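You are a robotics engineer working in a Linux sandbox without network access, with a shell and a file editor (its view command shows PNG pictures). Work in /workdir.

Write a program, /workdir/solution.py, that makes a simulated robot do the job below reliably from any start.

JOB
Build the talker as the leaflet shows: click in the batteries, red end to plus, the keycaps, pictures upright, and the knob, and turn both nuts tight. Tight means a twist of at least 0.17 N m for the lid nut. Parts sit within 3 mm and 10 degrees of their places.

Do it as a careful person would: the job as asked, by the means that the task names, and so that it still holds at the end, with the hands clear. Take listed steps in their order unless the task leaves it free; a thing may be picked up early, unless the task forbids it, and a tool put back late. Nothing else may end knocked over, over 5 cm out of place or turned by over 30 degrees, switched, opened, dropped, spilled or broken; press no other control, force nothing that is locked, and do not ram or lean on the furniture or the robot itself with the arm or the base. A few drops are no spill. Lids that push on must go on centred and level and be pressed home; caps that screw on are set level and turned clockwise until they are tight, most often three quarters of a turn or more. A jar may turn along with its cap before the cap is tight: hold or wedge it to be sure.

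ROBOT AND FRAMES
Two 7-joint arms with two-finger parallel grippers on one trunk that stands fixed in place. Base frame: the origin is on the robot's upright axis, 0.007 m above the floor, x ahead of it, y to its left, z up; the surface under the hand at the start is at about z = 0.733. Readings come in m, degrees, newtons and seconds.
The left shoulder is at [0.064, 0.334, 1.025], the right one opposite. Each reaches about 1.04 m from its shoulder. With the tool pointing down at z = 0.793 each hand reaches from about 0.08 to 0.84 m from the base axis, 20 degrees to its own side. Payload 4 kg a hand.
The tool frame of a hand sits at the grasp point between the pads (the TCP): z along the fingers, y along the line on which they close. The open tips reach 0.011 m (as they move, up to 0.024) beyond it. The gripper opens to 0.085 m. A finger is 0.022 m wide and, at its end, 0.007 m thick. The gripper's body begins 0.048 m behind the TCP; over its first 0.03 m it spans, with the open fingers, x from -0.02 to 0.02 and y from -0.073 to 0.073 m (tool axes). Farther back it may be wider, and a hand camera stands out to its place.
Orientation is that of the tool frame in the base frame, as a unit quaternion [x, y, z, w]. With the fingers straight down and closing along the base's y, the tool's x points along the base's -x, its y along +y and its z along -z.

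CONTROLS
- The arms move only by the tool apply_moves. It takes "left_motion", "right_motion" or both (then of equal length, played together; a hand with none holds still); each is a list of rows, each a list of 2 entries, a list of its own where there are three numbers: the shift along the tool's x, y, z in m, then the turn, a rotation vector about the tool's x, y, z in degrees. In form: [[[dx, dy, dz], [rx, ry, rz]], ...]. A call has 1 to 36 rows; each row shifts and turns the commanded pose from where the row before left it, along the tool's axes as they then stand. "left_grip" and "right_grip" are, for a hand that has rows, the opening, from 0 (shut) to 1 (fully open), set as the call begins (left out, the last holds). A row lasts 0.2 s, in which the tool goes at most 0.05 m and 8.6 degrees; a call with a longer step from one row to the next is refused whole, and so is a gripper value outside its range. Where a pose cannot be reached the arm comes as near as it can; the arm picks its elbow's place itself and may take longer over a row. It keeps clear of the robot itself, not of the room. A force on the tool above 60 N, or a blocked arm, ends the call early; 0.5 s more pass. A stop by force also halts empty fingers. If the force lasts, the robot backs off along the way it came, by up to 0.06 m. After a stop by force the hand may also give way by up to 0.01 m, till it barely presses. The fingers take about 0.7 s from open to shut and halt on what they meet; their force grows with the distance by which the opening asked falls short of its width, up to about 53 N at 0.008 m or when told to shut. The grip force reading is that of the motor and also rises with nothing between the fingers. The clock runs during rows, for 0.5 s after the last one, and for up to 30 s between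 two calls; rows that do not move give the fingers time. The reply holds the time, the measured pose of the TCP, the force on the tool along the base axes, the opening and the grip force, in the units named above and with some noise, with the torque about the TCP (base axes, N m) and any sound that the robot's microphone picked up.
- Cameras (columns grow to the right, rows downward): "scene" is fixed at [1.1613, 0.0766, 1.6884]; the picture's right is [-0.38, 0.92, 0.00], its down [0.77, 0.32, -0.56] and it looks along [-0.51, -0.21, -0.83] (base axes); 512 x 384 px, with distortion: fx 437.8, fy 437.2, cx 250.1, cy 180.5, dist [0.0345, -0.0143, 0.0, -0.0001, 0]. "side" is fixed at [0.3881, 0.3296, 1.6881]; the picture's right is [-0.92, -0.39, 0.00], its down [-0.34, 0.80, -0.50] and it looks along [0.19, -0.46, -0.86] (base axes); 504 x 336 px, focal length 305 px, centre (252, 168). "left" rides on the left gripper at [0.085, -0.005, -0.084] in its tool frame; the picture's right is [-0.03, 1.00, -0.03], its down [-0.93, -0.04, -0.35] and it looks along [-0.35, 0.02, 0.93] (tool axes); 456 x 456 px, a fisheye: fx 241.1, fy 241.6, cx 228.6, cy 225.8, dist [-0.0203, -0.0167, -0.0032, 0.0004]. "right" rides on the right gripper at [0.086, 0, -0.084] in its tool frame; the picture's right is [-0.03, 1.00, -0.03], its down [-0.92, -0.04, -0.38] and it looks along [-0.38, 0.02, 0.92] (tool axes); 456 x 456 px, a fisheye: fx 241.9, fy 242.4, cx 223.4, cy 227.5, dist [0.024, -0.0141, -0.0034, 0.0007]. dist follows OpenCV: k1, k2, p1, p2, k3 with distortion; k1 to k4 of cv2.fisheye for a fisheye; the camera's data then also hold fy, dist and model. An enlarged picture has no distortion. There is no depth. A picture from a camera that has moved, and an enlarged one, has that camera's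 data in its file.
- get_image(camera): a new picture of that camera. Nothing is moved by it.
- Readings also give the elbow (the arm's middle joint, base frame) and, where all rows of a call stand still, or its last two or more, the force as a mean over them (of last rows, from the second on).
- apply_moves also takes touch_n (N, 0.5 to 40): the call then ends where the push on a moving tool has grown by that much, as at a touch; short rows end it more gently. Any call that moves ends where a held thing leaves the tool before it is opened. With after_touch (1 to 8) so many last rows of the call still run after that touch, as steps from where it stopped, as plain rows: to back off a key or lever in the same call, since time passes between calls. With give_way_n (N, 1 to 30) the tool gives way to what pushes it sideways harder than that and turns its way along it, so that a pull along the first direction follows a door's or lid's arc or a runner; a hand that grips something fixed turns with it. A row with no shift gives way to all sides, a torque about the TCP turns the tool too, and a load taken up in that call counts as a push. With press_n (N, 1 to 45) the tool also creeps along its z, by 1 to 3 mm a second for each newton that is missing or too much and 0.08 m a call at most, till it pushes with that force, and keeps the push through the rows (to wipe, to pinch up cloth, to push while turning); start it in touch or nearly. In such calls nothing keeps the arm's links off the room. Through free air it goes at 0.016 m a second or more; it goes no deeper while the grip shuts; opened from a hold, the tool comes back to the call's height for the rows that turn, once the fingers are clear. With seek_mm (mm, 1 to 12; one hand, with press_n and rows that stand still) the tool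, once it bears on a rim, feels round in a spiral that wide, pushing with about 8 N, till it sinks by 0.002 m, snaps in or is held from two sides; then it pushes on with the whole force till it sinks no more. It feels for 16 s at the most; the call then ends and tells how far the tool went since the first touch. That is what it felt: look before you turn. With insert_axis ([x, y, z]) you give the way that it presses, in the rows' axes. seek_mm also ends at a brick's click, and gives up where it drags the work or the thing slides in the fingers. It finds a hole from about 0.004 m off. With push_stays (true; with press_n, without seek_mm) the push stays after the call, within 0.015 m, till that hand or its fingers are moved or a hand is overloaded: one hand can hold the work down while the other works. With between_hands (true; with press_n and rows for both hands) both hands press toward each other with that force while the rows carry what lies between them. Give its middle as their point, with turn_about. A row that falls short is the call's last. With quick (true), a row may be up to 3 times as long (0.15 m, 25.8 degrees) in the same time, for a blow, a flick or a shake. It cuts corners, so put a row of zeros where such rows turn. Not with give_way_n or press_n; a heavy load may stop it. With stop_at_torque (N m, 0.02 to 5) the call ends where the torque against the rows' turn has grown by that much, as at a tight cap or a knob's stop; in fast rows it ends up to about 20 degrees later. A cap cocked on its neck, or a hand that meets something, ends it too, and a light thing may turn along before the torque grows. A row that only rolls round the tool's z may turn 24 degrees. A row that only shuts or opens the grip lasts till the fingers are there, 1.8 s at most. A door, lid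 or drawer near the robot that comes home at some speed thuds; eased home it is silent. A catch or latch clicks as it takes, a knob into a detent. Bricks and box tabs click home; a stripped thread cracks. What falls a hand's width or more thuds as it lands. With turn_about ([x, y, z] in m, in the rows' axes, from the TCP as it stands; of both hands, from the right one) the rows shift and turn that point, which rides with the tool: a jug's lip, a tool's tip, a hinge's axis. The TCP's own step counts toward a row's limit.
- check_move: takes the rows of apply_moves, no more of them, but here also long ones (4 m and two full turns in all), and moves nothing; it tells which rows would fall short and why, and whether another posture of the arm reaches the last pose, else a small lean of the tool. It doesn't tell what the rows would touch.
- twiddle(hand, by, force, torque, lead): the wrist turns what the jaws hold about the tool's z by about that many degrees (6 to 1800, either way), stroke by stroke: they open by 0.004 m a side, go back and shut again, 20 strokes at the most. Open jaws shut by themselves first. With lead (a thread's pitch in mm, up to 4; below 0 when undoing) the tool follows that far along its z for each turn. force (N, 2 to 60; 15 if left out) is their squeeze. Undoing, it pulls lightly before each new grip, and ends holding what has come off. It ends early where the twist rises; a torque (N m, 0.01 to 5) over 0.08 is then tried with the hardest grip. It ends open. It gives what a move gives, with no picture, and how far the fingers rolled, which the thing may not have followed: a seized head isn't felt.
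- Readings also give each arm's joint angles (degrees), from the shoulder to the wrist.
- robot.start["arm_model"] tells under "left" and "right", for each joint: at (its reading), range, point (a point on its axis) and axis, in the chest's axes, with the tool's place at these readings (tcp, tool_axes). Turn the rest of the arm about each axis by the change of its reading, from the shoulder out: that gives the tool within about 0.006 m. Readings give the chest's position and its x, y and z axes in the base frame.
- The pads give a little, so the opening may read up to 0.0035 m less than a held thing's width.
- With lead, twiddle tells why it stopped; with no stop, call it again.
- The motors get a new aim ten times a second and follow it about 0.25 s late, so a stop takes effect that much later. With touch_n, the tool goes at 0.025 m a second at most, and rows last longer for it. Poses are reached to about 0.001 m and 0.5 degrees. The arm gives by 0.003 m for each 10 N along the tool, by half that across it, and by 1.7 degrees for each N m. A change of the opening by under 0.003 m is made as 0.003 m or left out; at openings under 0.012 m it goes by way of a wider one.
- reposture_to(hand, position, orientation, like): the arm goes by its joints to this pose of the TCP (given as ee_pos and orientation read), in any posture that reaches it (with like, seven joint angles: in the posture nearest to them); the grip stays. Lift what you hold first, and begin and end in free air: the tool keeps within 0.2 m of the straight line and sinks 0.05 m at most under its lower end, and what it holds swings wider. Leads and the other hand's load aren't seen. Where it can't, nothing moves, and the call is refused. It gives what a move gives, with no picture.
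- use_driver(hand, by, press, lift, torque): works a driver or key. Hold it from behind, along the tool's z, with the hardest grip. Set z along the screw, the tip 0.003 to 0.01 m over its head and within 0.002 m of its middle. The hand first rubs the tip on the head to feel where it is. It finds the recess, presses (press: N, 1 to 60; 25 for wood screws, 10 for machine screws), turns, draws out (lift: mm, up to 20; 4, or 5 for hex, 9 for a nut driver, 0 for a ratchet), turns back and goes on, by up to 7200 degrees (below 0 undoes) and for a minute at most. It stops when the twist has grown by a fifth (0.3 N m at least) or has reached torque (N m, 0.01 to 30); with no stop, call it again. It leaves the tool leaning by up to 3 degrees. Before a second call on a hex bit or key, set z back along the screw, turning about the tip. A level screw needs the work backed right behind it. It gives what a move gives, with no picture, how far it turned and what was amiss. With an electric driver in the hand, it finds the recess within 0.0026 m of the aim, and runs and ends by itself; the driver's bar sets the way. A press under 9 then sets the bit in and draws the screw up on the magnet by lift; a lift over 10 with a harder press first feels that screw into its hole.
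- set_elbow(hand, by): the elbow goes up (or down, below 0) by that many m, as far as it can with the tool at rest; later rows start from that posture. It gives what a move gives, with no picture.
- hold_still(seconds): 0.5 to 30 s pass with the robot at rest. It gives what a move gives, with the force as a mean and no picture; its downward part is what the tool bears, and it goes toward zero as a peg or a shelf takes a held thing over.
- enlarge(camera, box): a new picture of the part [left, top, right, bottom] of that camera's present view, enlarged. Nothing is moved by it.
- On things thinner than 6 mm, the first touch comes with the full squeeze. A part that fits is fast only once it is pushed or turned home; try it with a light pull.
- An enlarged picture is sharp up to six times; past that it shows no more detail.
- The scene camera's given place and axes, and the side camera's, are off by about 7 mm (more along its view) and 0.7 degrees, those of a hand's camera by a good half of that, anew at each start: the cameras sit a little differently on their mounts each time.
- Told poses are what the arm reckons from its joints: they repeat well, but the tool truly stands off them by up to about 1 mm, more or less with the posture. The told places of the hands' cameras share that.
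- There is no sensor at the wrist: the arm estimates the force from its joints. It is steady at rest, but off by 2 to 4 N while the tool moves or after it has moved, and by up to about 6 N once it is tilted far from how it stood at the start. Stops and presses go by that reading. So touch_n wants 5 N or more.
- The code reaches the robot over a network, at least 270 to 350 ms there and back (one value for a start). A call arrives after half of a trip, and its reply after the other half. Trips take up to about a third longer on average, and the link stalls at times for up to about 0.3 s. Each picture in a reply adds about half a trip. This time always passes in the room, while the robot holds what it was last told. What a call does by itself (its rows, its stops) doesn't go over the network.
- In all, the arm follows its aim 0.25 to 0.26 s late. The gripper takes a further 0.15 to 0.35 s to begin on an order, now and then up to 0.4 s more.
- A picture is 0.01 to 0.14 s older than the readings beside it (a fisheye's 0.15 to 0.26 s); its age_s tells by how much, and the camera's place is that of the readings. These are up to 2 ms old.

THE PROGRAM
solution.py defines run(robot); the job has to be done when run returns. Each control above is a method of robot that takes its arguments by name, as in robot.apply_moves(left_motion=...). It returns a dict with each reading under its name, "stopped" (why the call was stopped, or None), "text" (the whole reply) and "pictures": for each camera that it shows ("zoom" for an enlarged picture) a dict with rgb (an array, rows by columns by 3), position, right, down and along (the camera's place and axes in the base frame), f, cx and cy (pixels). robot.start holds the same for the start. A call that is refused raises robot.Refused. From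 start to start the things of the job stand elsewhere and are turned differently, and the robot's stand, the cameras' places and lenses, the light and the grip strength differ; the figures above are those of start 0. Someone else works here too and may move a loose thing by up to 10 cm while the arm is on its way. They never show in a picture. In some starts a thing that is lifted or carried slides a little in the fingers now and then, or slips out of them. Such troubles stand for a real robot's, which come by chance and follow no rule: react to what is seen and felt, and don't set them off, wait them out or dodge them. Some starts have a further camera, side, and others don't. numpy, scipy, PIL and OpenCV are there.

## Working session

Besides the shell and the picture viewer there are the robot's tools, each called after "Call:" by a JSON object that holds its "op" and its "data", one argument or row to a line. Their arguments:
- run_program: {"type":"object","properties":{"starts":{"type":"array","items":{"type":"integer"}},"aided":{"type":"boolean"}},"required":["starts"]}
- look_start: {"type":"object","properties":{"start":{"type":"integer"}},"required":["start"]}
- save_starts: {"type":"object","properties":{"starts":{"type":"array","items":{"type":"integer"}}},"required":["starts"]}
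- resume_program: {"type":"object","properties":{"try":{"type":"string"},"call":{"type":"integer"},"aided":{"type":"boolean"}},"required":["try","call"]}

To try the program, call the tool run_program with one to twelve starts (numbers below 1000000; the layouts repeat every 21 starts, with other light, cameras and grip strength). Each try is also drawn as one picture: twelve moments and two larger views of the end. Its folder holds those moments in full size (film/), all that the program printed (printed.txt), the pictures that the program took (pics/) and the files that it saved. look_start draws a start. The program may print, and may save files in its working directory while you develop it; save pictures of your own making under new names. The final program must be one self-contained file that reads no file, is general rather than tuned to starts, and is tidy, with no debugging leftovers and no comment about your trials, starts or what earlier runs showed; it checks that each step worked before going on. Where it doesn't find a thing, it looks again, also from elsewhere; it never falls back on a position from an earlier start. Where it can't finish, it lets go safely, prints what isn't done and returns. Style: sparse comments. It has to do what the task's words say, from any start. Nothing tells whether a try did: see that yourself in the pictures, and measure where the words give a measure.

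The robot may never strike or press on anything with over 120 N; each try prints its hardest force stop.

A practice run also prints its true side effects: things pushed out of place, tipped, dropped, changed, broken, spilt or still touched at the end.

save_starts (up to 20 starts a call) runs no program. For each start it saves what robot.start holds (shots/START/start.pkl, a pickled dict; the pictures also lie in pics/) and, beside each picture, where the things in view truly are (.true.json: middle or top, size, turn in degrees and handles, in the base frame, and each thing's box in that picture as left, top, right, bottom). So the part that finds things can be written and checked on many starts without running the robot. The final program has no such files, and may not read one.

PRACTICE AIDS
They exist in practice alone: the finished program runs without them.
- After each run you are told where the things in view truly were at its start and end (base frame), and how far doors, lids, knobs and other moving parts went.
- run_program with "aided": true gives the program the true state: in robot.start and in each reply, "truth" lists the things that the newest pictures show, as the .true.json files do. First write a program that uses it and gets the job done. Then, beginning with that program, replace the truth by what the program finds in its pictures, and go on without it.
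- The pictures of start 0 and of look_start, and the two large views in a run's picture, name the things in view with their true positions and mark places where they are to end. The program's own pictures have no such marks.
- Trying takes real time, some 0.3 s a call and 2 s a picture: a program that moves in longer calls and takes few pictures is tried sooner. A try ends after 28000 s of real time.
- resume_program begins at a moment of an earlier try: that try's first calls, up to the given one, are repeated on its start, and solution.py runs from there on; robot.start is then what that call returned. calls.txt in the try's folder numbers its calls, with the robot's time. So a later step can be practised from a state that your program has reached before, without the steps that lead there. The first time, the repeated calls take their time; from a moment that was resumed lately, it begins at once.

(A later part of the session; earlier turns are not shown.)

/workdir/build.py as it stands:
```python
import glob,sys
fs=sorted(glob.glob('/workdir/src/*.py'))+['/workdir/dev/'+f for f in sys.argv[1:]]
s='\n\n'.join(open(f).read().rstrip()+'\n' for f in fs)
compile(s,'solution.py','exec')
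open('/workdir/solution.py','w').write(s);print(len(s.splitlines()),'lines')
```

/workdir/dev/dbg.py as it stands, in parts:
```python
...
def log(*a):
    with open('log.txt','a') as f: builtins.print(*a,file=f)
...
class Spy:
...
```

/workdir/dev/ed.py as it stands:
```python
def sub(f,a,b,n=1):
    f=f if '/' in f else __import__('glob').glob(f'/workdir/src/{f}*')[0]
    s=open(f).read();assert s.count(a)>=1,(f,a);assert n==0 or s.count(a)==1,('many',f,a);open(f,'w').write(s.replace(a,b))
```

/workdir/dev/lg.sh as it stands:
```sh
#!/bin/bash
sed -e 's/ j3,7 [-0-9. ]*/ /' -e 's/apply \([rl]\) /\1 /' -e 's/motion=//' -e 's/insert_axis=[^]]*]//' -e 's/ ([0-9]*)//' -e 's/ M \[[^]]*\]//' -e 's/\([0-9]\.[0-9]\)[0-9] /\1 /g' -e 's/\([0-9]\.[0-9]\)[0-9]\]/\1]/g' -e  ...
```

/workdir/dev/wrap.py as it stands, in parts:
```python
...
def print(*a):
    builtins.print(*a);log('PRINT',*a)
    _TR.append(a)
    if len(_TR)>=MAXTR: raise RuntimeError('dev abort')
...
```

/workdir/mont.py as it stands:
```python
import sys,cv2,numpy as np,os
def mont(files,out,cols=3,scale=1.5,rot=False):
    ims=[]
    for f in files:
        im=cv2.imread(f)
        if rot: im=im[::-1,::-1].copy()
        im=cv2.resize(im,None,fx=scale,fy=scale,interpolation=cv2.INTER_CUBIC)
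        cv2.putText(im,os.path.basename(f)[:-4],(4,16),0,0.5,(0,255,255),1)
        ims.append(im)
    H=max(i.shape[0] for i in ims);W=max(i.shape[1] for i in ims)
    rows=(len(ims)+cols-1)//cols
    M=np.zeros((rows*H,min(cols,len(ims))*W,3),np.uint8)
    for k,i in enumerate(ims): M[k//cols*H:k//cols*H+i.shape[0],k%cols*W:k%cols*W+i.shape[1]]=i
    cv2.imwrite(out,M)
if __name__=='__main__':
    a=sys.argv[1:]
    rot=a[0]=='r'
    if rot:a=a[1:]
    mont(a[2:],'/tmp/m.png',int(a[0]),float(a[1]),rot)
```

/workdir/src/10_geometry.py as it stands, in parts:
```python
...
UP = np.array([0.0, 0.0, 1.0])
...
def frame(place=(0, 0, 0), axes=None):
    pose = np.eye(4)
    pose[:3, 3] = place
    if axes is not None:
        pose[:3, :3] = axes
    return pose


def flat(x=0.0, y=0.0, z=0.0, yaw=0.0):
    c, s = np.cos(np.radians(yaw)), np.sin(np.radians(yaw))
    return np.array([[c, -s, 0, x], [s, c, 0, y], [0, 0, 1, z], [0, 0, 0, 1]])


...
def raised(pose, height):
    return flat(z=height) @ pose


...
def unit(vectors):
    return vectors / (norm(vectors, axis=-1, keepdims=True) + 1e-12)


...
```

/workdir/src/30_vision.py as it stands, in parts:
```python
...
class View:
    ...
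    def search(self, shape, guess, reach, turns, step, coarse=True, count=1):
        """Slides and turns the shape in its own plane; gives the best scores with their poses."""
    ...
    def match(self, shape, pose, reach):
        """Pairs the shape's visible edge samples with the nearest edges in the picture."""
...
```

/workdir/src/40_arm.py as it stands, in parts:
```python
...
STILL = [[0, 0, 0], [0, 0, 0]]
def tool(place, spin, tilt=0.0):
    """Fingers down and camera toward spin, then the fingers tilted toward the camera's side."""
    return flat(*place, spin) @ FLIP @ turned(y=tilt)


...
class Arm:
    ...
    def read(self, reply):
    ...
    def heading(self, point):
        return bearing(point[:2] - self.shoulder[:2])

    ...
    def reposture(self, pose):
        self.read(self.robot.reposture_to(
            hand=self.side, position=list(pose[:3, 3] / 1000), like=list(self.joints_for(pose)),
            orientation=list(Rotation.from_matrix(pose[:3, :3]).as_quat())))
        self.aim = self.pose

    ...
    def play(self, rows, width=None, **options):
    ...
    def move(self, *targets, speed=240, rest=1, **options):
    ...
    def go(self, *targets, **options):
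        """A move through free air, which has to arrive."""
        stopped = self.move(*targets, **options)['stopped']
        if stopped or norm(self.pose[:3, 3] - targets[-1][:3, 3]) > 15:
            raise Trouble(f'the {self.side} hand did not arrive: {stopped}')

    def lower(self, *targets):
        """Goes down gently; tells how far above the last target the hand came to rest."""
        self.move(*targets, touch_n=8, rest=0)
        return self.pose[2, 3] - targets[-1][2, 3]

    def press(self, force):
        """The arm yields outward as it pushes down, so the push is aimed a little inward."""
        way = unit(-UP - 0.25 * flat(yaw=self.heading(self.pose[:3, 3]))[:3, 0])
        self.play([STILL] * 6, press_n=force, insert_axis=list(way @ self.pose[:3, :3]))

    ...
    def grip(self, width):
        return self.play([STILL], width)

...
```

View /tmp/m.png

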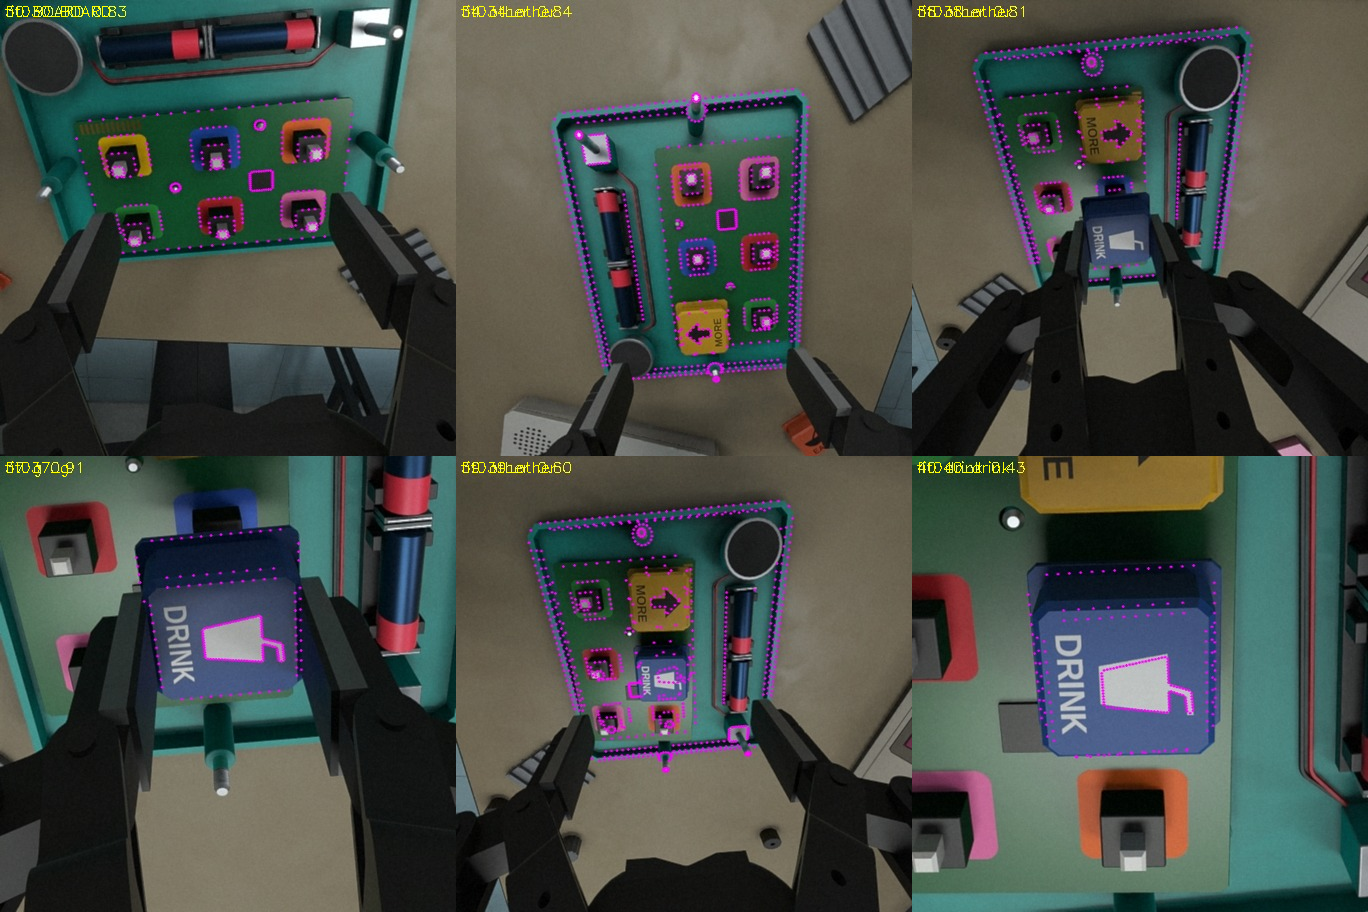

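```bash
cd /workdir; cat > dev/rs.py <<'E'
import re,glob,sys,numpy as np
np.set_printoptions(suppress=True,precision=1,linewidth=200)
def P(l):
    m=re.search(r'\[([-\d.]+) ([-\d.]+) ([-\d.]+) yaw ([-\d.]+) tilt ([-\d.]+)\] F \[([^\]]*)\]',l)
    return np.array([float(m[i]) for i in (1,2,3)]),np.array(eval(m[6])),float(l.split()[1])
n=0
for f in sorted(glob.glob(f'runs/{sys.argv[1]}_*/log.txt')):
    L=[l for l in open(f) if re.match(r'\d+ ',l)]
    for i,l in enumerate(L[:-3]):
        if 'press_n=42' in l:
            j=i+1+('grip=' in L[i+1])
            p0,F,t=P(l);pb,_,tb=P(L[i-1]);p1,F1,t1=P(L[j-1]);p2,F2,t2=P(L[j]);p3,_,_=P(L[j+1])
            n+=1
            if n%4==0: print(f[5:16],l.split()[0],'F',F,'dur %.1f'%(t-tb),'F after grip',F1,'rise',p2-p1,'%.1f s'%(t2-t1),'next',p3-p1)
E
python3 dev/rs.py 031; sed -n '150,153p' runs/031_start6/calls.txt | cut -c1-600
```

```text
031_start2/ 190 F [ 0.   2.6 41.5] dur 2.1 F after grip [ 0.6 -0.3  0.2] rise [-7.6 -6.2 12.2] 1.3 s next [-0.5 -0.2 45.3]
031_start2/ 266 F [-2.3 -3.4 41.5] dur 2.1 F after grip [ 0.4 -1.5  0.2] rise [-6.5 -1.2 16.9] 1.4 s next [ 0.1  0.7 45.9]
031_start20 183 F [-1.   0.4 29.4] dur 2.0 F after grip [ 0.2  0.6 -0.7] rise [-6.   2.9 14.5] 1.3 s next [ 0.2 -0.2 45.9]
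031_start20 251 F [-4.   1.8 39.6] dur 2.0 F after grip [-0.4  0.1  0.4] rise [-6.4  2.1 12.5] 1.3 s next [ 0.5  0.  45.2]
031_start3/ 122 F [-7.9 -5.8 38.5] dur 2.0 F after grip [-0.9 -1.3  1. ] rise [-6.3 -2.6 11.1] 1.3 s next [ 0.7  0.2 45. ]
031_start3/ 231 F [-6.1 -0.5 39.2] dur 2.0 F after grip [-0.7  0.1 -0.4] rise [-4.8 -6.  13.5] 1.2 s next [ 0.6 -1.3 44.9]
031_start4/ 92 F [-3.8 -1.7 32.2] dur 2.1 F after grip [-0.3 -0.9  1.6] rise [-5.9 -2.1 16.7] 1.4 s next [-0.1  0.  45.6]
031_start4/ 198 F [-3.4  4.8 31.9] dur 2.0 F after grip [ 0.7  2.2 -1.5] rise [-5.5  3.5 12.2] 1.4 s next [ 0.  -0.1 44.7]
031_start4/ 305 F [-6.1  0.  33.3] dur 2.0 F after grip [-2.1  1.7  3. ] rise [-6.2 -1.6 18.7] 1.4 s next [ 0.4 -0.8 44.6]
031_start5/ 159 F [ 1.3  0.5 39.6] dur 2.0 F after grip [0.3 0.1 0.2] rise [-6.1  3.8 11.4] 1.2 s next [ 0.   0.  45.2]
031_start5/ 226 F [-0.3  0.1 39.5] dur 2.0 F after grip [-0.5  0.1  0.3] rise [-6.1  4.7 12.1] 1.1 s next [-0.4  0.5 44.7]
031_start6/ 134 F [ 0.1 -1.2 38.6] dur 2.1 F after grip [ 2.3 -1.4  0.7] rise [-5.6 -2.  14.7] 1.3 s next [-0.2 -0.3 44.6]
031_start7/ 264 F [-2.2  3.3 37.6] dur 2.0 F after grip [-0.5  2.2 -0.4] rise [-8.   1.1 14.8] 1.2 s next [ 0.3  0.7 44.4]
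031_start7/ 342 F [-4.7  3.3 41.6] dur 2.0 F after grip [ 0.5  0.1 -0.1] rise [-6.5  1.  15. ] 1.3 s next [ 0.4 -0.4 45.7]
031_start8/ 72 F [-3.2 -0.2 30.8] dur 2.0 F after grip [-1.1 -0.1  2.2] rise [-5.3 -3.7 15.9] 1.4 s next [-0.6  0.5 45.5]
031_start8/ 180 F [-4.  -1.6 38.8] dur 2.0 F after grip [-1.1  0.4 -0.3] rise [-7.2 -2.8 12.4] 1.2 s next [-0.1  0.5 45.6]
031_start8/ 288 F [-6.3 -2.1 38.7] dur 2.0 F after grip [-0.7  0.1  0. ] rise [-5.8 -2.7 12.6] 1.3 s next [ 0.1  0.2 45.8]
150 324.5 s apply_moves
151 327.1 s apply_moves
152 328.4 s apply_moves
153 329.8 s apply_moves
```

```bash
cd /workdir; cat > dev/x11.py <<'E'
def run(robot):
    robot=Spy(robot)
    arm=Arm(robot,'right')
    arm.reposture(tool((470,-250,900),0))
    arm.grip(0)
    spot=(400,-300)
    def down():
        arm.go(tool((*spot,800),0));arm.lower(tool((*spot,745),0));arm.play([STILL])
    def up(mm,n=1,**k):
        r=arm.robot.apply_moves(right_motion=[[[0,0,-mm/1000],[0,0,0]]]*n,**k);arm.read(r);arm.aim=arm.pose;return r
    log('A');down();arm.press(42);log(arm.play([STILL])['text'][:0]);up(1);up(1);up(45);up(20)
    log('B');down();arm.press(42);up(0,3);up(1,3,touch_n=5);up(45);up(20)
    log('C');down();arm.press(42);arm.press(4);up(45);up(20)
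    log('D');down();arm.press(42);arm.read(robot.hold_still(seconds=1));up(45);up(20)
    log('E');down();r=up(-5,9,touch_n=35);log(r['text']);up(0,3);up(45);up(20)
    log('F');down();r=arm.play([STILL]*6,press_n=42);log(r['text']);up(45);up(0,5);up(20)
    log('G');down();arm.press(42);arm.read(robot.set_elbow(hand='right',by=0.001));up(45);up(20)
    log('H');down();up(-6,4);up(0,2);up(6,4);up(45)
E
python3 build.py dbg.py x11.py; python3 -c "
import json
for t in json.load(open('shots/0/pics/000_scene.true.json')): print(t['name'],t.get('centre'))" 2>/dev/null || ls shots/0 shots/0/pics
```

```text
1515 lines
shots/0:
pics
start.pkl

shots/0/pics:
000_left.json
000_left.png
000_left.true.json
000_right.json
000_right.png
000_right.true.json
000_scene.json
000_scene.png
000_scene.true.json
000_side.json
000_side.png
000_side.true.json
```

```bash
cd /workdir; python3 -c "
import json
d=json.load(open('shots/0/pics/000_scene.true.json'));d=d['things'] if isinstance(d,dict) else d
for t in d: print(t)" | cut -c1-170
```

```text
{'name': 'talker case', 'centre': [0.677, -0.195, 0.755], 'size': [0.216, 0.18, 0.043], 'yaw': -108.0, 'tilt': 0, 'foot_top_z': [0.733, 0.776], 'box': [163, 161, 273, 257
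{'name': 'speaker', 'centre': [0.821, -0.253, 0.744], 'size': [0.038, 0.038, 0.021], 'yaw': 25.0, 'tilt': 0, 'foot_top_z': [0.733, 0.754], 'box': [161, 237, 178, 253]}
{'name': 'switch board', 'centre': [0.802, -0.57, 0.743], 'size': [0.16, 0.1, 0.019], 'yaw': 164.0, 'tilt': 0, 'foot_top_z': [0.733, 0.752], 'box': [24, 166, 101, 221]}
{'name': 'talker lid', 'centre': [0.757, 0.046, 0.752], 'size': [0.216, 0.18, 0.038], 'yaw': -113.0, 'tilt': 0, 'foot_top_z': [0.733, 0.771], 'box': [240, 215, 361, 333]}
{'name': 'battery', 'centre': [0.472, -0.594, 0.74], 'size': [0.05, 0.014, 0.014], 'yaw': -32.0, 'tilt': 0, 'foot_top_z': [0.733, 0.747], 'box': [116, 98, 133, 109]}
{'name': 'battery', 'centre': [0.44, -0.451, 0.74], 'size': [0.05, 0.014, 0.014], 'yaw': -73.0, 'tilt': 0, 'foot_top_z': [0.733, 0.747], 'box': [165, 107, 183, 113]}
{'name': 'more keycap', 'centre': [0.595, -0.458, 0.741], 'size': [0.041, 0.041, 0.016], 'yaw': 34.0, 'tilt': 0, 'foot_top_z': [0.733, 0.749], 'box': [136, 141, 152, 158]
{'name': 'drink keycap', 'centre': [0.601, -0.643, 0.741], 'size': [0.041, 0.041, 0.016], 'yaw': -3.0, 'tilt': 0, 'foot_top_z': [0.733, 0.749], 'box': [75, 122, 95, 139]}
{'name': 'eat keycap', 'centre': [0.622, 0.123, 0.741], 'size': [0.041, 0.041, 0.016], 'yaw': -138.0, 'tilt': 0, 'foot_top_z': [0.733, 0.749], 'box': [337, 224, 359, 244]
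{'name': 'yes keycap', 'centre': [0.567, -0.557, 0.741], 'size': [0.041, 0.041, 0.016], 'yaw': 134.0, 'tilt': 0, 'foot_top_z': [0.733, 0.749], 'box': [109, 123, 127, 139]
{'name': 'no keycap', 'centre': [0.531, -0.074, 0.741], 'size': [0.041, 0.041, 0.016], 'yaw': -60.0, 'tilt': 0, 'foot_top_z': [0.733, 0.749], 'box': [276, 169, 293, 186]}
{'name': 'help keycap', 'centre': [0.613, 0.295, 0.741], 'size': [0.041, 0.041, 0.016], 'yaw': 82.0, 'tilt': 0, 'foot_top_z': [0.733, 0.749], 'box': [410, 246, 432, 269]}
{'name': 'lid nut', 'centre': [0.521, -0.163, 0.739], 'size': [0.024, 0.024, 0.012], 'yaw': -37.0, 'tilt': 0, 'foot_top_z': [0.733, 0.745], 'box': [250, 159, 259, 169]}
{'name': 'lid nut', 'centre': [0.765, -0.367, 0.739], 'size': [0.024, 0.024, 0.012], 'yaw': 1.0, 'tilt': 0, 'foot_top_z': [0.733, 0.745], 'box': [135, 205, 145, 216]}
{'name': 'volume knob', 'centre': [0.427, -0.547, 0.742], 'size': [0.026, 0.026, 0.017], 'yaw': -79.0, 'tilt': 0, 'foot_top_z': [0.733, 0.75], 'box': [142, 93, 151, 103]}
{'name': 'battery rest', 'centre': [0.49, -0.366, 0.737], 'size': [0.066, 0.072, 0.008], 'yaw': -86.0, 'tilt': 0, 'foot_top_z': [0.733, 0.741], 'box': [176, 121, 208, 146
```

View /workdir/shots/0/pics/000_scene.png

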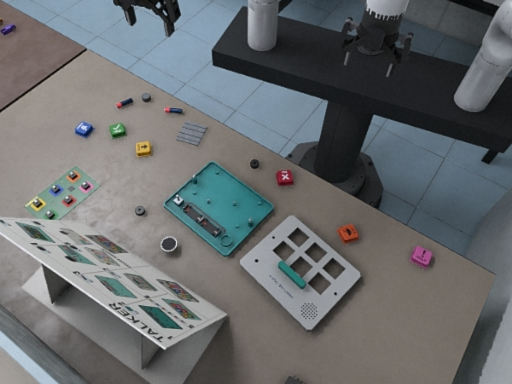

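```bash
cd /workdir; sed -i 's/spot=(400,-300)/spot=(690,-430)/' dev/x11.py; python3 build.py dbg.py x11.py
```

```text
1515 lines
```

Call:
{"op": "run_program", "data": {
  "starts": [0],
  "aided": true
}}

```text
start 0: the program ran to its end; ended at 107 s after 62 calls; force stops 0; side effects: none; picture: runs/032_start0/film.png
truly, at the start (base frame, m): talker case middle [0.677, -0.195, 0.755], turned -108.0 degrees; speaker middle [0.821, -0.253, 0.744], turned 25.0 degrees; switch board middle [0.802, -0.57, 0.743], turned 164.0 degrees; talker lid middle [0.757, 0.046, 0.752], turned -113.0 degrees; battery middle [0.472, -0.594, 0.74], turned -32.0 degrees; battery middle [0.44, -0.451, 0.74], turned -73.0 degrees; more keycap middle [0.595, -0.458, 0.741], turned 34.0 degrees; drink keycap middle [0.601, -0.643, 0.741], turned -3.0 degrees; eat keycap middle [0.622, 0.123, 0.741], turned -138.0 degrees; yes keycap middle [0.567, -0.557, 0.741], turned 134.0 degrees; no keycap middle [0.531, -0.074, 0.741], turned -60.0 degrees; help keycap middle [0.613, 0.295, 0.741], turned 82.0 degrees; lid nut middle [0.521, -0.163, 0.739], turned -37.0 degrees; lid nut middle [0.765, -0.367, 0.739], turned 1.0 degrees; volume knob middle [0.427, -0.547, 0.742], turned -79.0 degrees; battery rest middle [0.49, -0.366, 0.737], turned -86.0 degrees
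truly, at the end (base frame, m): talker case middle [0.677, -0.195, 0.755], turned -108.0 degrees; speaker middle [0.821, -0.253, 0.744], turned 25.0 degrees; switch board middle [0.802, -0.57, 0.743], turned 164.0 degrees; talker lid middle [0.757, 0.046, 0.752], turned -113.0 degrees; battery middle [0.472, -0.594, 0.74], turned -32.0 degrees; battery middle [0.44, -0.451, 0.74], turned -73.0 degrees; more keycap middle [0.595, -0.458, 0.741], turned 34.0 degrees; drink keycap middle [0.601, -0.643, 0.741], turned -3.0 degrees; eat keycap middle [0.622, 0.123, 0.741], turned -138.0 degrees; yes keycap middle [0.567, -0.557, 0.741], turned 134.0 degrees; no keycap middle [0.531, -0.074, 0.741], turned -60.0 degrees; help keycap middle [0.613, 0.295, 0.741], turned 82.0 degrees; lid nut middle [0.521, -0.163, 0.739], turned -37.0 degrees; lid nut middle [0.765, -0.367, 0.739], turned 1.0 degrees; volume knob middle [0.427, -0.547, 0.742], turned -79.0 degrees; battery rest middle [0.49, -0.366, 0.737], turned -86.0 degrees
```

```bash
cd /workdir; bash dev/lg.sh 032 0 | grep -v '^left\|^chest\|^right_\|^time' | cut -c1-330
```

```text
2 8.1 repos r [469.7 -249.9 900.6 y-0.0 t0.2] F [-1.3 -0.6 -1.4] w 85.2 0.0 
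3 10.5 r 1 grip=0.0 [469.8 -249.9 900.2 y-0.0 t0.2] F [-1.4 -0.4 -1.9] w 0.0 41.5 
A
4 13.2 r 8 [690.5 -429.9 799.1 y0.0 t0.2] F [-1.0 -0.2 -2.7] w 0.0 41.3 
5 16.2 r touch_n=8 2 [690.1 -430.1 757.1 y0.0 t0.1] F [-2.4 -1.0 -0.7] w 0.0 41.8 {'stopped': "stopped in row 2 (right hand): the force on the tool changed by as much as was asked; the commanded pose now lies on the row's line as far along as the tool got" 'stopped in row 2 (right hand)': "the force on the tool changed by as muc
6 17.3 r 1 [690.4 -430.1 757.2 y0.0 t0.2] F [-1.7 -0.9 -1.7] w 0.0 41.9 
7 19.3 r press_n=42 6 [690.1 -430.0 757.2 y0.0 t1.0] F [-8.6 0.0 40.7] w 0.0 41.2 
8 20.4 r 1 [690.1 -430.0 757.2 y0.0 t1.0] F [-8.7 0.1 40.9] w 0.0 41.4 

9 21.4 r 1 [689.2 -430.1 757.5 y0.0 t1.2] F [-7.7 -1.2 39.5] w 0.0 41.9 
10 22.4 r 1 [689.3 -430.3 757.5 y-0.1 t1.1] F [-7.4 -1.0 39.0] w 0.0 41.7 
11 24.3 r 1 [683.4 -428.8 772.4 y-0.1 t0.4] F [-2.1 -0.7 -1.3] w 0.0 41.7 
12 26.0 r 1 [682.3 -428.4 791.2 y-0.1 t0.4] F [-0.8 0.0 -2.1] w 0.0 42.1 
B
13 27.4 r 2 [690.0 -430.2 800.0 y0.0 t0.2] F [-2.2 0.1 -0.8] w 0.0 41.5 
14 30.4 r touch_n=8 2 [690.0 -430.1 757.4 y-0.1 t0.2] F [-1.8 -0.7 -0.8] w 0.0 42.5 {'stopped': "stopped in row 2 (right hand): the force on the tool changed by as much as was asked; the commanded pose now lies on the row's line as far along as the tool got" 'stopped in row 2 (right hand)': "the force on the tool changed by as m
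15 31.5 r 1 [690.1 -430.1 757.4 y0.0 t0.2] F [-1.2 -0.9 -1.5] w 0.0 41.4 
16 33.5 r press_n=42 6 [689.8 -429.9 757.3 y0.0 t0.6] F [-7.4 0.4 40.7] w 0.0 41.6 
17 34.9 r 3 [689.8 -429.9 757.3 y0.0 t0.6] F [-7.3 0.4 41.1] w 0.0 41.3 
18 36.1 r 3 touch_n=5 [689.6 -429.9 757.4 y-0.1 t0.3] F [-1.7 -0.5 -0.3] w 0.0 41.3 {'stopped': "stopped in row 2 (right hand): the force on the tool changed by as much as was asked; the commanded pose now lies on the row's line as far along as the tool got" 'stopped in row 2 (right hand)': "the force on the tool changed by as m
19 37.3 r 1 [690.3 -429.7 803.2 y-0.1 t0.4] F [-0.5 -0.5 -0.8] w 0.0 42.1 
20 38.4 r 1 [689.2 -429.7 822.5 y-0.1 t0.3] F [-0.8 0.1 -2.4] w 0.0 41.1 
C
21 39.6 r 2 [689.8 -430.1 799.3 y-0.1 t0.1] F [-1.0 0.0 -2.9] w 0.0 41.9 
22 42.5 r touch_n=8 2 [690.7 -429.8 757.4 y-0.1 t0.1] F [-1.2 -1.4 -0.2] w 0.0 41.3 {'stopped': "stopped in row 2 (right hand): the force on the tool changed by as much as was asked; the commanded pose now lies on the row's line as far along as the tool got" 'stopped in row 2 (right hand)': "the force on the tool changed by as m
23 43.6 r 1 [690.9 -429.8 757.4 y-0.1 t0.1] F [-0.6 -1.2 -1.1] w 0.0 42.0 
24 45.6 r press_n=42 6 [690.5 -429.7 757.4 y-0.1 t0.8] F [-6.2 -0.6 40.1] w 0.0 41.6 
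25 47.7 r press_n=4 6 [690.9 -429.8 757.4 y0.0 t0.1] F [-1.9 -0.6 5.2] w 0.0 41.8 
26 49.5 r 1 [689.8 -430.2 796.8 y-0.1 t0.1] F [-1.1 0.5 -0.2] w 0.0 41.3 
27 51.3 r 1 [690.0 -430.0 818.3 y-0.1 t0.1] F [-0.6 0.0 -0.4] w 0.0 41.7 
D
28 52.5 r 2 [690.0 -429.8 799.6 y-0.1 t0.1] F [-1.0 0.3 -1.5] w 0.0 41.7 
29 55.7 r touch_n=8 2 [690.2 -430.2 757.2 y-0.1 t0.1] F [-1.4 0.8 -0.4] w 0.0 41.5 {'stopped': "stopped in row 2 (right hand): the force on the tool changed by as much as was asked; the commanded pose now lies on the row's line as far along as the tool got" 'stopped in row 2 (right hand)': "the force on the tool changed by as mu
30 56.7 r 1 [690.2 -430.2 757.2 y-0.1 t0.1] F [-1.0 0.7 -1.3] w 0.0 41.4 
31 58.8 r press_n=42 6 [689.9 -430.1 757.2 y-0.1 t0.8] F [-7.4 1.7 41.2] w 0.0 41.8 
32 60.6 hold_ r seconds=1 [689.9 -430.1 757.2 y-0.1 t0.8] F [-7.3 1.8 41.5] w 0.0 41.2 
33 61.6 r 1 [680.2 -428.6 768.5 y-0.1 t0.1] F [-2.4 0.0 -1.5] w 0.0 41.8 
34 62.8 r 1 [682.3 -429.0 789.0 y-0.0 t0.1] F [-0.8 0.8 -0.8] w 0.0 41.6 
E
35 64.1 r 2 [689.4 -429.9 800.2 y-0.1 t0.1] F [-0.1 0.5 -1.3] w 0.0 41.5 
36 67.1 r touch_n=8 2 [690.0 -429.5 757.3 y0.3 t0.3] F [-1.0 0.3 -1.0] w 0.0 41.7 {'stopped': "stopped in row 2 (right hand): the force on the tool changed by as much as was asked; the commanded pose now lies on the row's line as far along as the tool got" 'stopped in row 2 (right hand)': "the force on the tool changed by as muc
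37 68.1 r 1 [690.1 -429.5 757.3 y0.3 t0.2] F [-0.6 0.4 -1.7] w 0.0 41.6 
38 70.2 r 9 touch_n=35 [689.8 -429.8 757.3 y0.3 t0.3] F [-3.4 -0.1 0.8] w 0.0 41.4 {'stopped': "stopped in row 6 (right hand): the force on the tool changed by as much as was asked; the commanded pose now lies on the row's line as far along as the tool got" 'stopped in row 6 (right hand)': "the force on the tool changed by as mu
right joints allow a turn about the tool's z of: [210.0 -190.0]
stopped in row 6 (right hand): the force on the tool changed by as much as was asked; the commanded pose now lies on the row's line as far along as the tool got
39 71.6 r 3 [689.9 -429.8 757.2 y0.3 t0.2] F [-2.7 0.0 0.0] w 0.0 42.0 
40 72.6 r 1 [688.9 -429.5 799.9 y0.3 t0.3] F [-1.3 -0.2 -3.3] w 0.0 41.5 
41 73.7 r 1 [689.9 -429.8 821.0 y0.3 t0.3] F [-1.1 0.4 -1.3] w 0.0 41.7 
F
42 74.8 r 2 [689.9 -429.7 800.9 y-0.1 t0.2] F [-1.0 0.3 -1.1] w 0.0 41.4 
43 78.0 r touch_n=8 2 [689.7 -430.2 757.5 y-0.1 t0.1] F [-1.4 -0.6 0.6] w 0.0 41.7 {'stopped': "stopped in row 2 (right hand): the force on the tool changed by as much as was asked; the commanded pose now lies on the row's line as far along as the tool got" 'stopped in row 2 (right hand)': "the force on the tool changed by as mu
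44 79.1 r 1 [690.0 -430.2 757.5 y-0.1 t0.2] F [-0.6 -0.7 -0.3] w 0.0 41.9 
45 81.2 r press_n=42 6 [690.1 -430.1 757.3 y-0.1 t0.1] F [-19.8 2.0 42.0] w 0.0 41.4 
right joints allow a turn about the tool's z of: [210.0 -190.0]
46 82.2 r 1 [690.4 -430.0 773.4 y-0.1 t0.1] F [-2.2 0.1 -1.0] w 0.0 41.3 
47 84.0 r 5 [690.3 -429.9 773.4 y0.0 t0.1] F [-1.4 -0.1 -0.6] w 0.0 41.4 
48 85.0 r 1 [689.6 -429.8 793.1 y0.0 t0.2] F [0.0 0.6 -0.9] w 0.0 41.7 
G
49 86.2 r 2 [690.0 -429.8 800.3 y0.0 t0.1] F [-0.7 1.0 -0.3] w 0.0 41.7 
50 89.4 r touch_n=8 2 [690.6 -430.1 757.3 y0.0 t0.1] F [-0.5 -0.1 0.4] w 0.0 41.1 {'stopped': "stopped in row 2 (right hand): the force on the tool changed by as much as was asked; the commanded pose now lies on the row's line as far along as the tool got" 'stopped in row 2 (right hand)': "the force on the tool changed by as muc
51 90.4 r 1 [690.8 -430.1 757.3 y0.0 t0.1] F [0.1 -0.2 -0.4] w 0.0 41.5 
52 92.5 r press_n=42 6 [690.5 -430.1 757.3 y-0.1 t0.9] F [-5.6 0.6 40.5] w 0.0 41.4 
53 93.6 set_e r by=0.001 [690.5 -430.1 757.3 y-0.1 t0.9] F [-5.6 0.7 40.7] w 0.0 41.7 
54 94.7 r 1 [682.9 -428.4 770.0 y-0.1 t0.1] F [-0.1 -0.2 0.1] w 0.0 41.8 
55 95.9 r 1 [682.7 -428.9 790.1 y-0.1 t0.1] F [-1.2 0.5 -2.2] w 0.0 41.6 
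H
56 97.1 r 2 [689.5 -429.6 799.7 y-0.1 t0.0] F [-1.7 -0.8 -1.9] w 0.0 41.0 
57 100.1 r touch_n=8 2 [690.3 -429.8 757.2 y-0.1 t0.0] F [-1.8 -0.4 0.6] w 0.0 41.2 {'stopped': "stopped in row 2 (right hand): the force on the tool changed by as much as was asked; the commanded pose now lies on the row's line as far along as the tool got" 'stopped in row 2 (right hand)': "the force on the tool changed by as m
58 101.2 r 1 [690.5 -429.7 757.2 y-0.1 t0.0] F [-1.1 -0.1 -0.2] w 0.0 41.6 
59 102.9 r 4 [690.5 -429.7 757.2 y0.0 t0.1] F [-15.0 2.1 34.2] w 0.0 41.8 
60 104.3 r 2 [690.5 -429.7 757.2 y0.0 t0.1] F [-14.9 2.2 34.1] w 0.0 41.5 
61 105.9 r 4 [689.5 -429.7 757.4 y-0.1 t0.0] F [-1.4 -0.2 -0.5] w 0.0 41.9 
62 107.1 r 1 [689.9 -430.0 802.6 y0.0 t0.1] F [-0.4 -0.8 -1.7] w 0.0 41.8 
```

```bash
cd /workdir; python3 - <<'E'
import sys; sys.path.insert(0,'dev')
from ed import sub
sub('40','''    def press(self, force):
        """The arm yields outward as it pushes down, so the push is aimed a little inward."""
        way = unit(-UP - 0.25 * flat(yaw=self.heading(self.pose[:3, 3]))[:3, 0])
        self.play([STILL] * 6, press_n=force, insert_axis=list(way @ self.pose[:3, :3]))
''','''    def press(self, force):
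        """The arm yields outward as it pushes down, so the push is aimed a little inward."""
        way = -60 * UP - 15 * flat(yaw=self.heading(self.pose[:3, 3]))[:3, 0]
        self.move(frame(way) @ self.aim, touch_n=force, rest=0)
''')
sub('40','''        """After a press the motors aim too deep, so that a first move up can fall short."""
        target = raised(self.pose, height)
        self.move(target)
        if self.pose[2, 3] < target[2, 3] - 6:
            self.move(target)
''','''        self.move(raised(self.aim, height), speed=120)
''')
sub('80','CLICK_FORCE = 42','CLICK_FORCE = 38')
E
bash dev/lg.sh 031 7 | awk '/advance battery/{p=1} p' | sed -e "s/{'stopped': \"stopped in row \([0-9]*\)[^\"]*force[^}]*}/STOP\1/" | head -75 | cut -c1-170
```

```text
#### advance battery call 83
## slide_case battery call 83
## shift knob call 83
## take left knob spin90 tilt0 w25.5 call 83
84 175.6 l 13 grip=0.441 [576.1 110.1 814.3 y-11.3 t0.1] F [2.0 0.4 0.3] w 38.1 0.2 
 fit9 KNOB q=0.6 [576.4 108.9 740.1 y-101.1 t0.0] d [0.1 0.0 0.1 0. 0. 0.1]
86 178.9 l touch_n=8 2 [576.7 109.6 768.8 y-11.3 t0.1] F [-1.5 1.4 -0.3] w 38.1 0.0 
87 180.6 l 1 grip=0.0 [576.6 109.6 768.7 y-11.3 t0.1] F [-1.4 1.9 0.3] w 26.0 22.6 
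88 181.6 l 1 [576.6 109.5 789.0 y-11.3 t0.1] F [1.2 0.5 -1.5] w 26.0 22.6 
## set_down left spin120 tilt0 w25.5 call 88
89 184.5 l 10 [679.8 320.9 793.8 y11.3 t0.1] F [0.5 0.4 0.8] w 26.0 22.2 
 fit10 KNOB q=0.7 [679.9 320.6 765.3 y-78.2 t0.5] d [-0.4 0.1 0.1 -0.0 -0.4 0.2]
 gauge q=0.7 [679.9 320.6 765.3 y-78.2 t0.5] d [-0.4 0.1 0.1 -0.0 -0.4 0.2]
91 187.7 l touch_n=8 2 [680.0 320.1 768.7 y11.3 t0.1] F [-1.2 -0.5 1.2] w 26.0 22.4 
92 189.1 l 1 grip=0.447 [679.9 320.2 768.6 y11.3 t0.1] F [-1.1 -0.4 0.1] w 38.1 0.1 
93 190.5 l 2 [680.0 320.2 813.7 y11.3 t0.1] F [-1.7 -0.5 -1.4] w 37.6 0.1 
## take left case spin90 tilt0 w3.7 call 93
94 193.5 l 7 grip=0.185 [699.1 266.1 817.0 y-18.3 t0.1] F [-0.4 1.3 -1.0] w 15.6 0.2 
 fit11 CASE q=0.8 [717.7 146.6 740.4 y-108.6 t0.0] d [ 0.8 0.7 0.4 -0. 0. 0.0]
96 196.9 l touch_n=8 2 [699.6 264.3 771.4 y-18.7 t0.1] F [0.4 0.4 -0.9] w 15.6 0.0 
97 198.3 l 1 grip=0.0 [699.3 264.4 771.8 y-18.6 t0.1] F [0.5 1.1 -0.7] w 3.6 19.5 
98 200.0 l touch_n=15 3 [683.9 266.8 771.8 y-30.4 t0.1] F [0.3 0.1 -1.0] w 3.6 19.8 
99 201.6 l 1 grip=0.184 [684.1 266.8 771.8 y-30.4 t0.1] F [0.3 0.3 -1.2] w 16.0 0.0 
100 202.8 l 2 [684.1 267.4 818.0 y-30.4 t0.1] F [1.1 -0.5 -0.8] w 16.0 0.0 
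 fit12 CASE q=0.8 [677.6 147.6 740.2 y-120.4 t0.0] d [ 0.2 -0.0 0.2 -0. 0. 0.0]
#### advance battery call 101
## shift battery call 101
## take right battery spin270 tilt0 w49.7 call 101
102 207.4 l 13 [339.8 269.7 960.4 y-0.2 t0.0] F [0.6 0.3 -3.4] w 16.0 0.0 
103 210.1 repos l [340.1 270.3 959.7 y-0.2 t0.1] F [0.2 2.5 -2.1] w 16.0 0.1 
104 213.8 r 14 grip=0.726 [559.8 -52.7 808.6 y0.9 t0.1] F [1.1 0.8 1.0] w 61.5 0.1 
 fit13 CELL q=0.8 [559.7 -53.3 747.3 y90.8 t0.0] d [ 0.0 -0.4 0.2 0. 0. -0.2]
106 217.0 r touch_n=8 2 [559.9 -53.1 763.3 y0.9 t0.1] F [1.5 0.7 0.3] w 61.5 0.1 
107 219.0 r 1 grip=0.0 [560.0 -53.0 763.8 y0.9 t0.1] F [1.5 0.7 0.3] w 50.0 22.9 
108 220.1 r 1 [560.4 -52.8 784.1 y0.9 t0.1] F [1.2 0.8 0.3] w 50.0 22.9 
## set_down right spin270 tilt0 w49.7 call 108
109 222.3 r 7 [660.4 -139.8 788.2 y29.5 t0.1] F [1.2 0.6 0.0] w 50.0 23.1 
 fit14 CELL q=0.7 [660.6 -139.6 771.9 y120.8 t1.1] d [ 0.3 -0.5 0.4 -0.0 1.3 1.3]
 gauge q=0.7 [661.7 -139.3 773.1 y121.3 t2.1] d [-0.0 -1.6 1.6 -0.0 2.3 1.8 ]
111 225.5 r touch_n=8 2 [659.1 -139.9 763.6 y27.6 t0.1] F [0.7 0.6 5.1] w 50.0 22.7 
112 227.4 r 1 grip=0.729 [659.0 -140.0 763.5 y27.7 t0.1] F [0.7 0.4 1.7] w 62.1 0.0 
113 228.8 r 2 [659.0 -139.4 808.2 y27.7 t0.1] F [0.5 0.2 0.1] w 62.1 0.0 
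#### advance battery call 113
## take left battery spin180 tilt15 w14.1 call 113
114 232.5 r 14 [340.1 -271.3 959.9 y0.3 t0.2] F [1.3 1.2 0.4] w 62.1 0.1 
115 237.6 l 19 grip=0.307 [660.1 -135.9 814.6 y-60.0 t15.0] F [0.7 1.0 -3.8] w 26.0 0.1 
 fit15 CELL q=0.8 [658.5 -139.8 747.8 y117.7 t0.0] d [ 0.8 1.1 0.7 0. 0. -1.7]
117 240.8 l touch_n=8 2 [658.3 -136.1 769.3 y-61.8 t14.9] F [-0.8 -1.4 -1.3] w 26.0 0.1 
118 242.4 l 1 grip=0.0 [658.2 -136.1 770.1 y-61.9 t15.0] F [-0.4 -1.5 -1.3] w 13.9 22.5 
119 243.6 l 1 [658.2 -135.9 789.8 y-61.9 t15.0] F [-0.4 -0.3 -0.9] w 13.9 23.0 
## seat left spin180 tilt15 w14.1 call 119
120 248.1 l 18 [739.8 138.6 816.0 y59.5 t15.2] F [-0.3 -0.3 -1.7] w 13.9 22.7 
 fit16 CELL q=0.8 [742.4 142.1 793.4 y-121.1 t0.3] d [-0.7 -1.0 0.4 -0.0 -0.0 -0.3]
 gauge q=0.8 [742.4 142.1 793.5 y-121.0 t0.3] d [-0.7 -0.9 0.5 0.0 0.0 -0.3 ]
 fit17 CASE q=0.8 [678.1 148.0 740.1 y-120.3 t0.0] d [-0.5 0.2 0.1 -0. -0. 0.0]
123 252.8 l touch_n=8 2 [739.7 138.4 782.3 y60.0 t15.3] F [0.6 0.5 -1.1] w 13.9 22.5 STOP2 
124 254.9 l press_n=42 6 [738.9 138.6 775.8 y60.3 t15.9] F [-0.5 1.2 29.4] w 13.9 23.1 {'heard': 'snap'} 
125 256.8 l 1 grip=0.222 [739.2 139.1 775.6 y60.3 t15.7] F [-0.9 1.0 0.6] w 19.2 0.2 
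126 258.1 l 2 [732.7 140.7 793.6 y60.3 t15.1] F [1.0 1.4 -1.3] w 18.9 0.1 
127 259.3 l 2 [739.1 139.9 820.4 y60.1 t15.9] F [0.7 1.1 -2.2] w 18.9 0.2 
## inspect left battery call 127
128 261.4 l 1 grip=1.0 [739.1 139.7 820.5 y60.1 t15.9] F [0.5 1.1 -2.5] w 84.8 0.0 
 fit18 other q=0.8 [676.9 148.8 740.3 y-120.0 t0.0] d [-0.0 -1.4 0.2 0. -0. 0.3 ]
 fit19 CELL q=0.8 [740.8 143.4 757.7 y-119.9 t0.0] d [-0.6 -0.0 -0. -0. 0. 0.1]
#### advance battery call 130
## take left battery spin0 tilt15 w14.1 call 130
131 267.0 l 17 grip=0.307 [623.9 -190.5 813.5 y-52.9 t15.0] F [-0.5 0.4 -2.3] w 26.4 0.0 
 fit20 CELL q=0.8 [626.3 -193.8 747.9 y-52.8 t0.0] d [ 0.9 -0.5 0.8 0. -0. 0.1]
133 270.3 l touch_n=8 2 [624.1 -190.5 768.8 y-52.9 t14.9] F [1.0 0.7 -2.3] w 26.4 0.0 
134 271.8 l 1 grip=0.0 [624.2 -190.5 768.9 y-52.8 t15.0] F [0.6 0.7 -2.3] w 13.9 22.8 
135 273.0 l 1 [623.4 -190.6 788.6 y-52.9 t15.0] F [-0.5 -0.7 0.0] w 13.9 22.6 
## seat left spin0 tilt15 w14.1 call 135
136 276.2 l 12 [714.5 97.8 815.1 y-120.3 t15.2] F [0.8 -1.5 -4.3] w 13.9 23.3 
 fit21 CELL q=0.6 [712.2 94.1 793.4 y-119.5 t0.3] d [ 0.2 0.2 0.1 0.0 -0.1 0.8]
 gauge q=0.7 [712.0 92.0 798.6 y-120.7 t2.2] d [ 2.1 1.0 5.2 0.0 -2.0 -0.3]
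```

```bash
cd /workdir; cat >> dev/lg.sh <<'E'
E
python3 - <<'E'
s=open('/workdir/dev/lg.sh').read().rstrip()
s+=''' | sed -e "s/{'stopped': \\"stopped in row \\([0-9]*\\)[^\\"]*as was asked[^\\"]*\\" 'stopped[^\\"]*\\"[^\\"]*\\"/{STOP\\1/" -e "s/'stopped': \\"stopped in row \\([0-9]*\\)[^\\"]*as was asked[^\\"]*\\"/STOP\\1/" | cut -c1-220\n'''
open('/workdir/dev/lg.sh','w').write(s)
E
bash dev/lg.sh 031 7 | awk '/^136 /{p=1} p' | head -42;  R=runs/031_start7; python3 mont.py 3 1 $R/fit021_CELL.jpg $R/fit021_g.jpg $R/fit023_CELL.jpg $R/fit023_g.jpg $R/fit025_CELL.jpg $R/fit025_g.jpg
```

```text
136 276.2 l 12 [714.5 97.8 815.1 y-120.3 t15.2] F [0.8 -1.5 -4.3] w 13.9 23.3 
 fit21 CELL q=0.6 [712.2 94.1 793.4 y-119.5 t0.3] d [ 0.2 0.2 0.1 0.0 -0.1 0.8]
 gauge q=0.7 [712.0 92.0 798.6 y-120.7 t2.2] d [ 2.1 1.0 5.2 0.0 -2.0 -0.3]
 fit22 other q=0.8 [677.0 148.7 740.6 y-120.1 t0.0] d [-0.0 0.0 0.6 -0. -0. -0.0]
139 280.8 l touch_n=8 2 [715.0 100.3 783.8 y-119.7 t15.1] F [1.3 0.8 -0.3] w 13.9 23.0 {STOP2} 
140 282.1 l 2 [715.3 100.5 809.5 y-119.7 t15.0] F [-0.5 -0.9 -1.5] w 13.9 22.7 
141 283.7 l 4 [714.6 97.0 815.3 y-120.2 t15.1] F [1.7 0.6 -2.5] w 13.9 22.9 
 fit23 CELL q=0.4 [711.8 91.8 796.0 y-119.4 t0.3] d [-0.4 -0.5 -2.7 -0.0 2.6 1.2]
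 gauge q=0.7 [711.8 91.7 797.2 y-119.8 t4.3] d [-0.2 -0.4 -1.5 -0.0 6.6 0.8]
 fit24 other q=0.8 [683.1 148.1 740.5 y-119.1 t0.0] d [-2.5 5.6 0.5 -0. 0. 1. ]
144 288.4 l touch_n=8 2 [722.7 99.4 783.6 y-119.8 t15.2] F [-1.6 1.1 -0.2] w 13.9 22.5 {STOP2} 
145 289.7 l 2 [722.0 100.4 810.0 y-119.8 t15.2] F [0.3 -1.6 -3.6] w 13.9 23.0 
146 291.3 l 4 [720.8 97.8 815.9 y-118.9 t14.6] F [1.0 -0.5 -3.5] w 13.9 23.2 
 fit25 CELL q=0.7 [718.2 93.8 793.9 y-118.2 t8.0] d [-0.7 -0.6 -3.9 -0.0 3.1 0.2]
 gauge q=0.8 [718.3 94.2 793.6 y-118.4 t10.9] d [-1.1 -0.6 -4.3 -0.0 6.0 0.0]
 fit26 other q=0.8 [685.6 148.0 740.7 y-119.9 t0.0] d [-1.0 2.1 0.7 -0. -0. -0.7]
149 294.7 l touch_n=8 3 [722.7 99.6 811.7 y-119.8 t22.9] F [-0.2 0.3 -2.3] w 13.9 23.0 {'left hand out of reach approached as far as the arm can': 'row 2 (row 2: joint 4 at its end (1 is at the shoulder); short by 0.003 
150 296.3 l 2 [721.8 99.5 836.1 y-119.9 t22.6] F [0.3 -1.0 -1.2] w 13.9 23.1 
PRINT Trying again: the battery does not go into its place
## clear_hands call 150
151 297.5 l 1 grip=0.0 [721.8 99.7 836.0 y-119.9 t22.6] F [0.1 -1.0 -1.3] w 13.9 22.8 
152 298.5 l 2 [720.1 99.9 847.2 y-120.0 t22.8] F [0.0 0.6 -1.9] w 13.9 22.3 {'left hand out of reach approached as far as the arm can': 'row 1 (row 1: joint 4 at its end (1 is at the shoulder); short by 0.013 m and 0.0 d
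153 300.0 l 2 [720.6 100.6 862.0 y-119.6 t22.4] F [0.7 -0.8 -1.4] w 13.9 22.9 
## set_down left spin0 tilt15 w14.1 call 153
154 305.0 l 18 [597.2 339.7 795.3 y-0.0 t15.0] F [0.0 -1.4 -1.6] w 13.9 22.7 
 fit27 CELL q=0.7 [601.4 339.8 772.7 y0.1 t11.4] d [-0.0 0.4 -0.3 -0.0 0.8 -0.3]
 gauge q=0.8 [602.7 340.4 777.3 y-0.0 t11.8] d [ 0.3 1.0 4.4 -0.0 1.2 -0.5]
156 308.5 l touch_n=8 3 [592.7 338.9 767.1 y0.1 t26.9] F [-1.3 -2.0 5.6] w 13.9 23.0 
157 310.4 l 1 grip=0.305 [592.6 338.7 767.1 y0.1 t26.9] F [-0.5 -2.5 0.6] w 26.0 0.1 
158 311.6 l 2 [591.2 339.1 809.3 y0.1 t26.9] F [-2.0 0.2 -1.0] w 26.0 0.1 
## survey call 158
159 314.7 l 11 [340.3 270.4 960.2 y-0.3 t0.1] F [1.3 0.9 -1.4] w 26.0 0.1 
160 317.7 r 11 grip=0.0 [510.8 -300.9 1169.6 y-0.0 t21.9] F [0.9 0.6 -1.2] w 0.0 18.6 
scan 5
174 327.4 r 11 [339.7 -270.2 959.3 y-0.0 t0.2] F [0.5 -1.0 0.2] w 0.0 18.4 
175 330.6 l 12 grip=0.0 [511.2 209.8 1169.6 y-0.0 t21.9] F [-0.1 -0.2 0.6] w 0.0 19.1 
scan 6
#### advance battery call 188
## shift battery call 188
## take left battery spin270 tilt0 w49.7 call 188
189 343.1 l 15 grip=0.726 [601.7 340.0 807.2 y-89.1 t0.0] F [1.8 -1.2 0.1] w 62.1 0.1 
 fit28 CELL q=0.8 [601.7 338.1 748.1 y0.5 t0.0] d [ 0.0 -1.3 1.0 0. 0. -0.0]
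```

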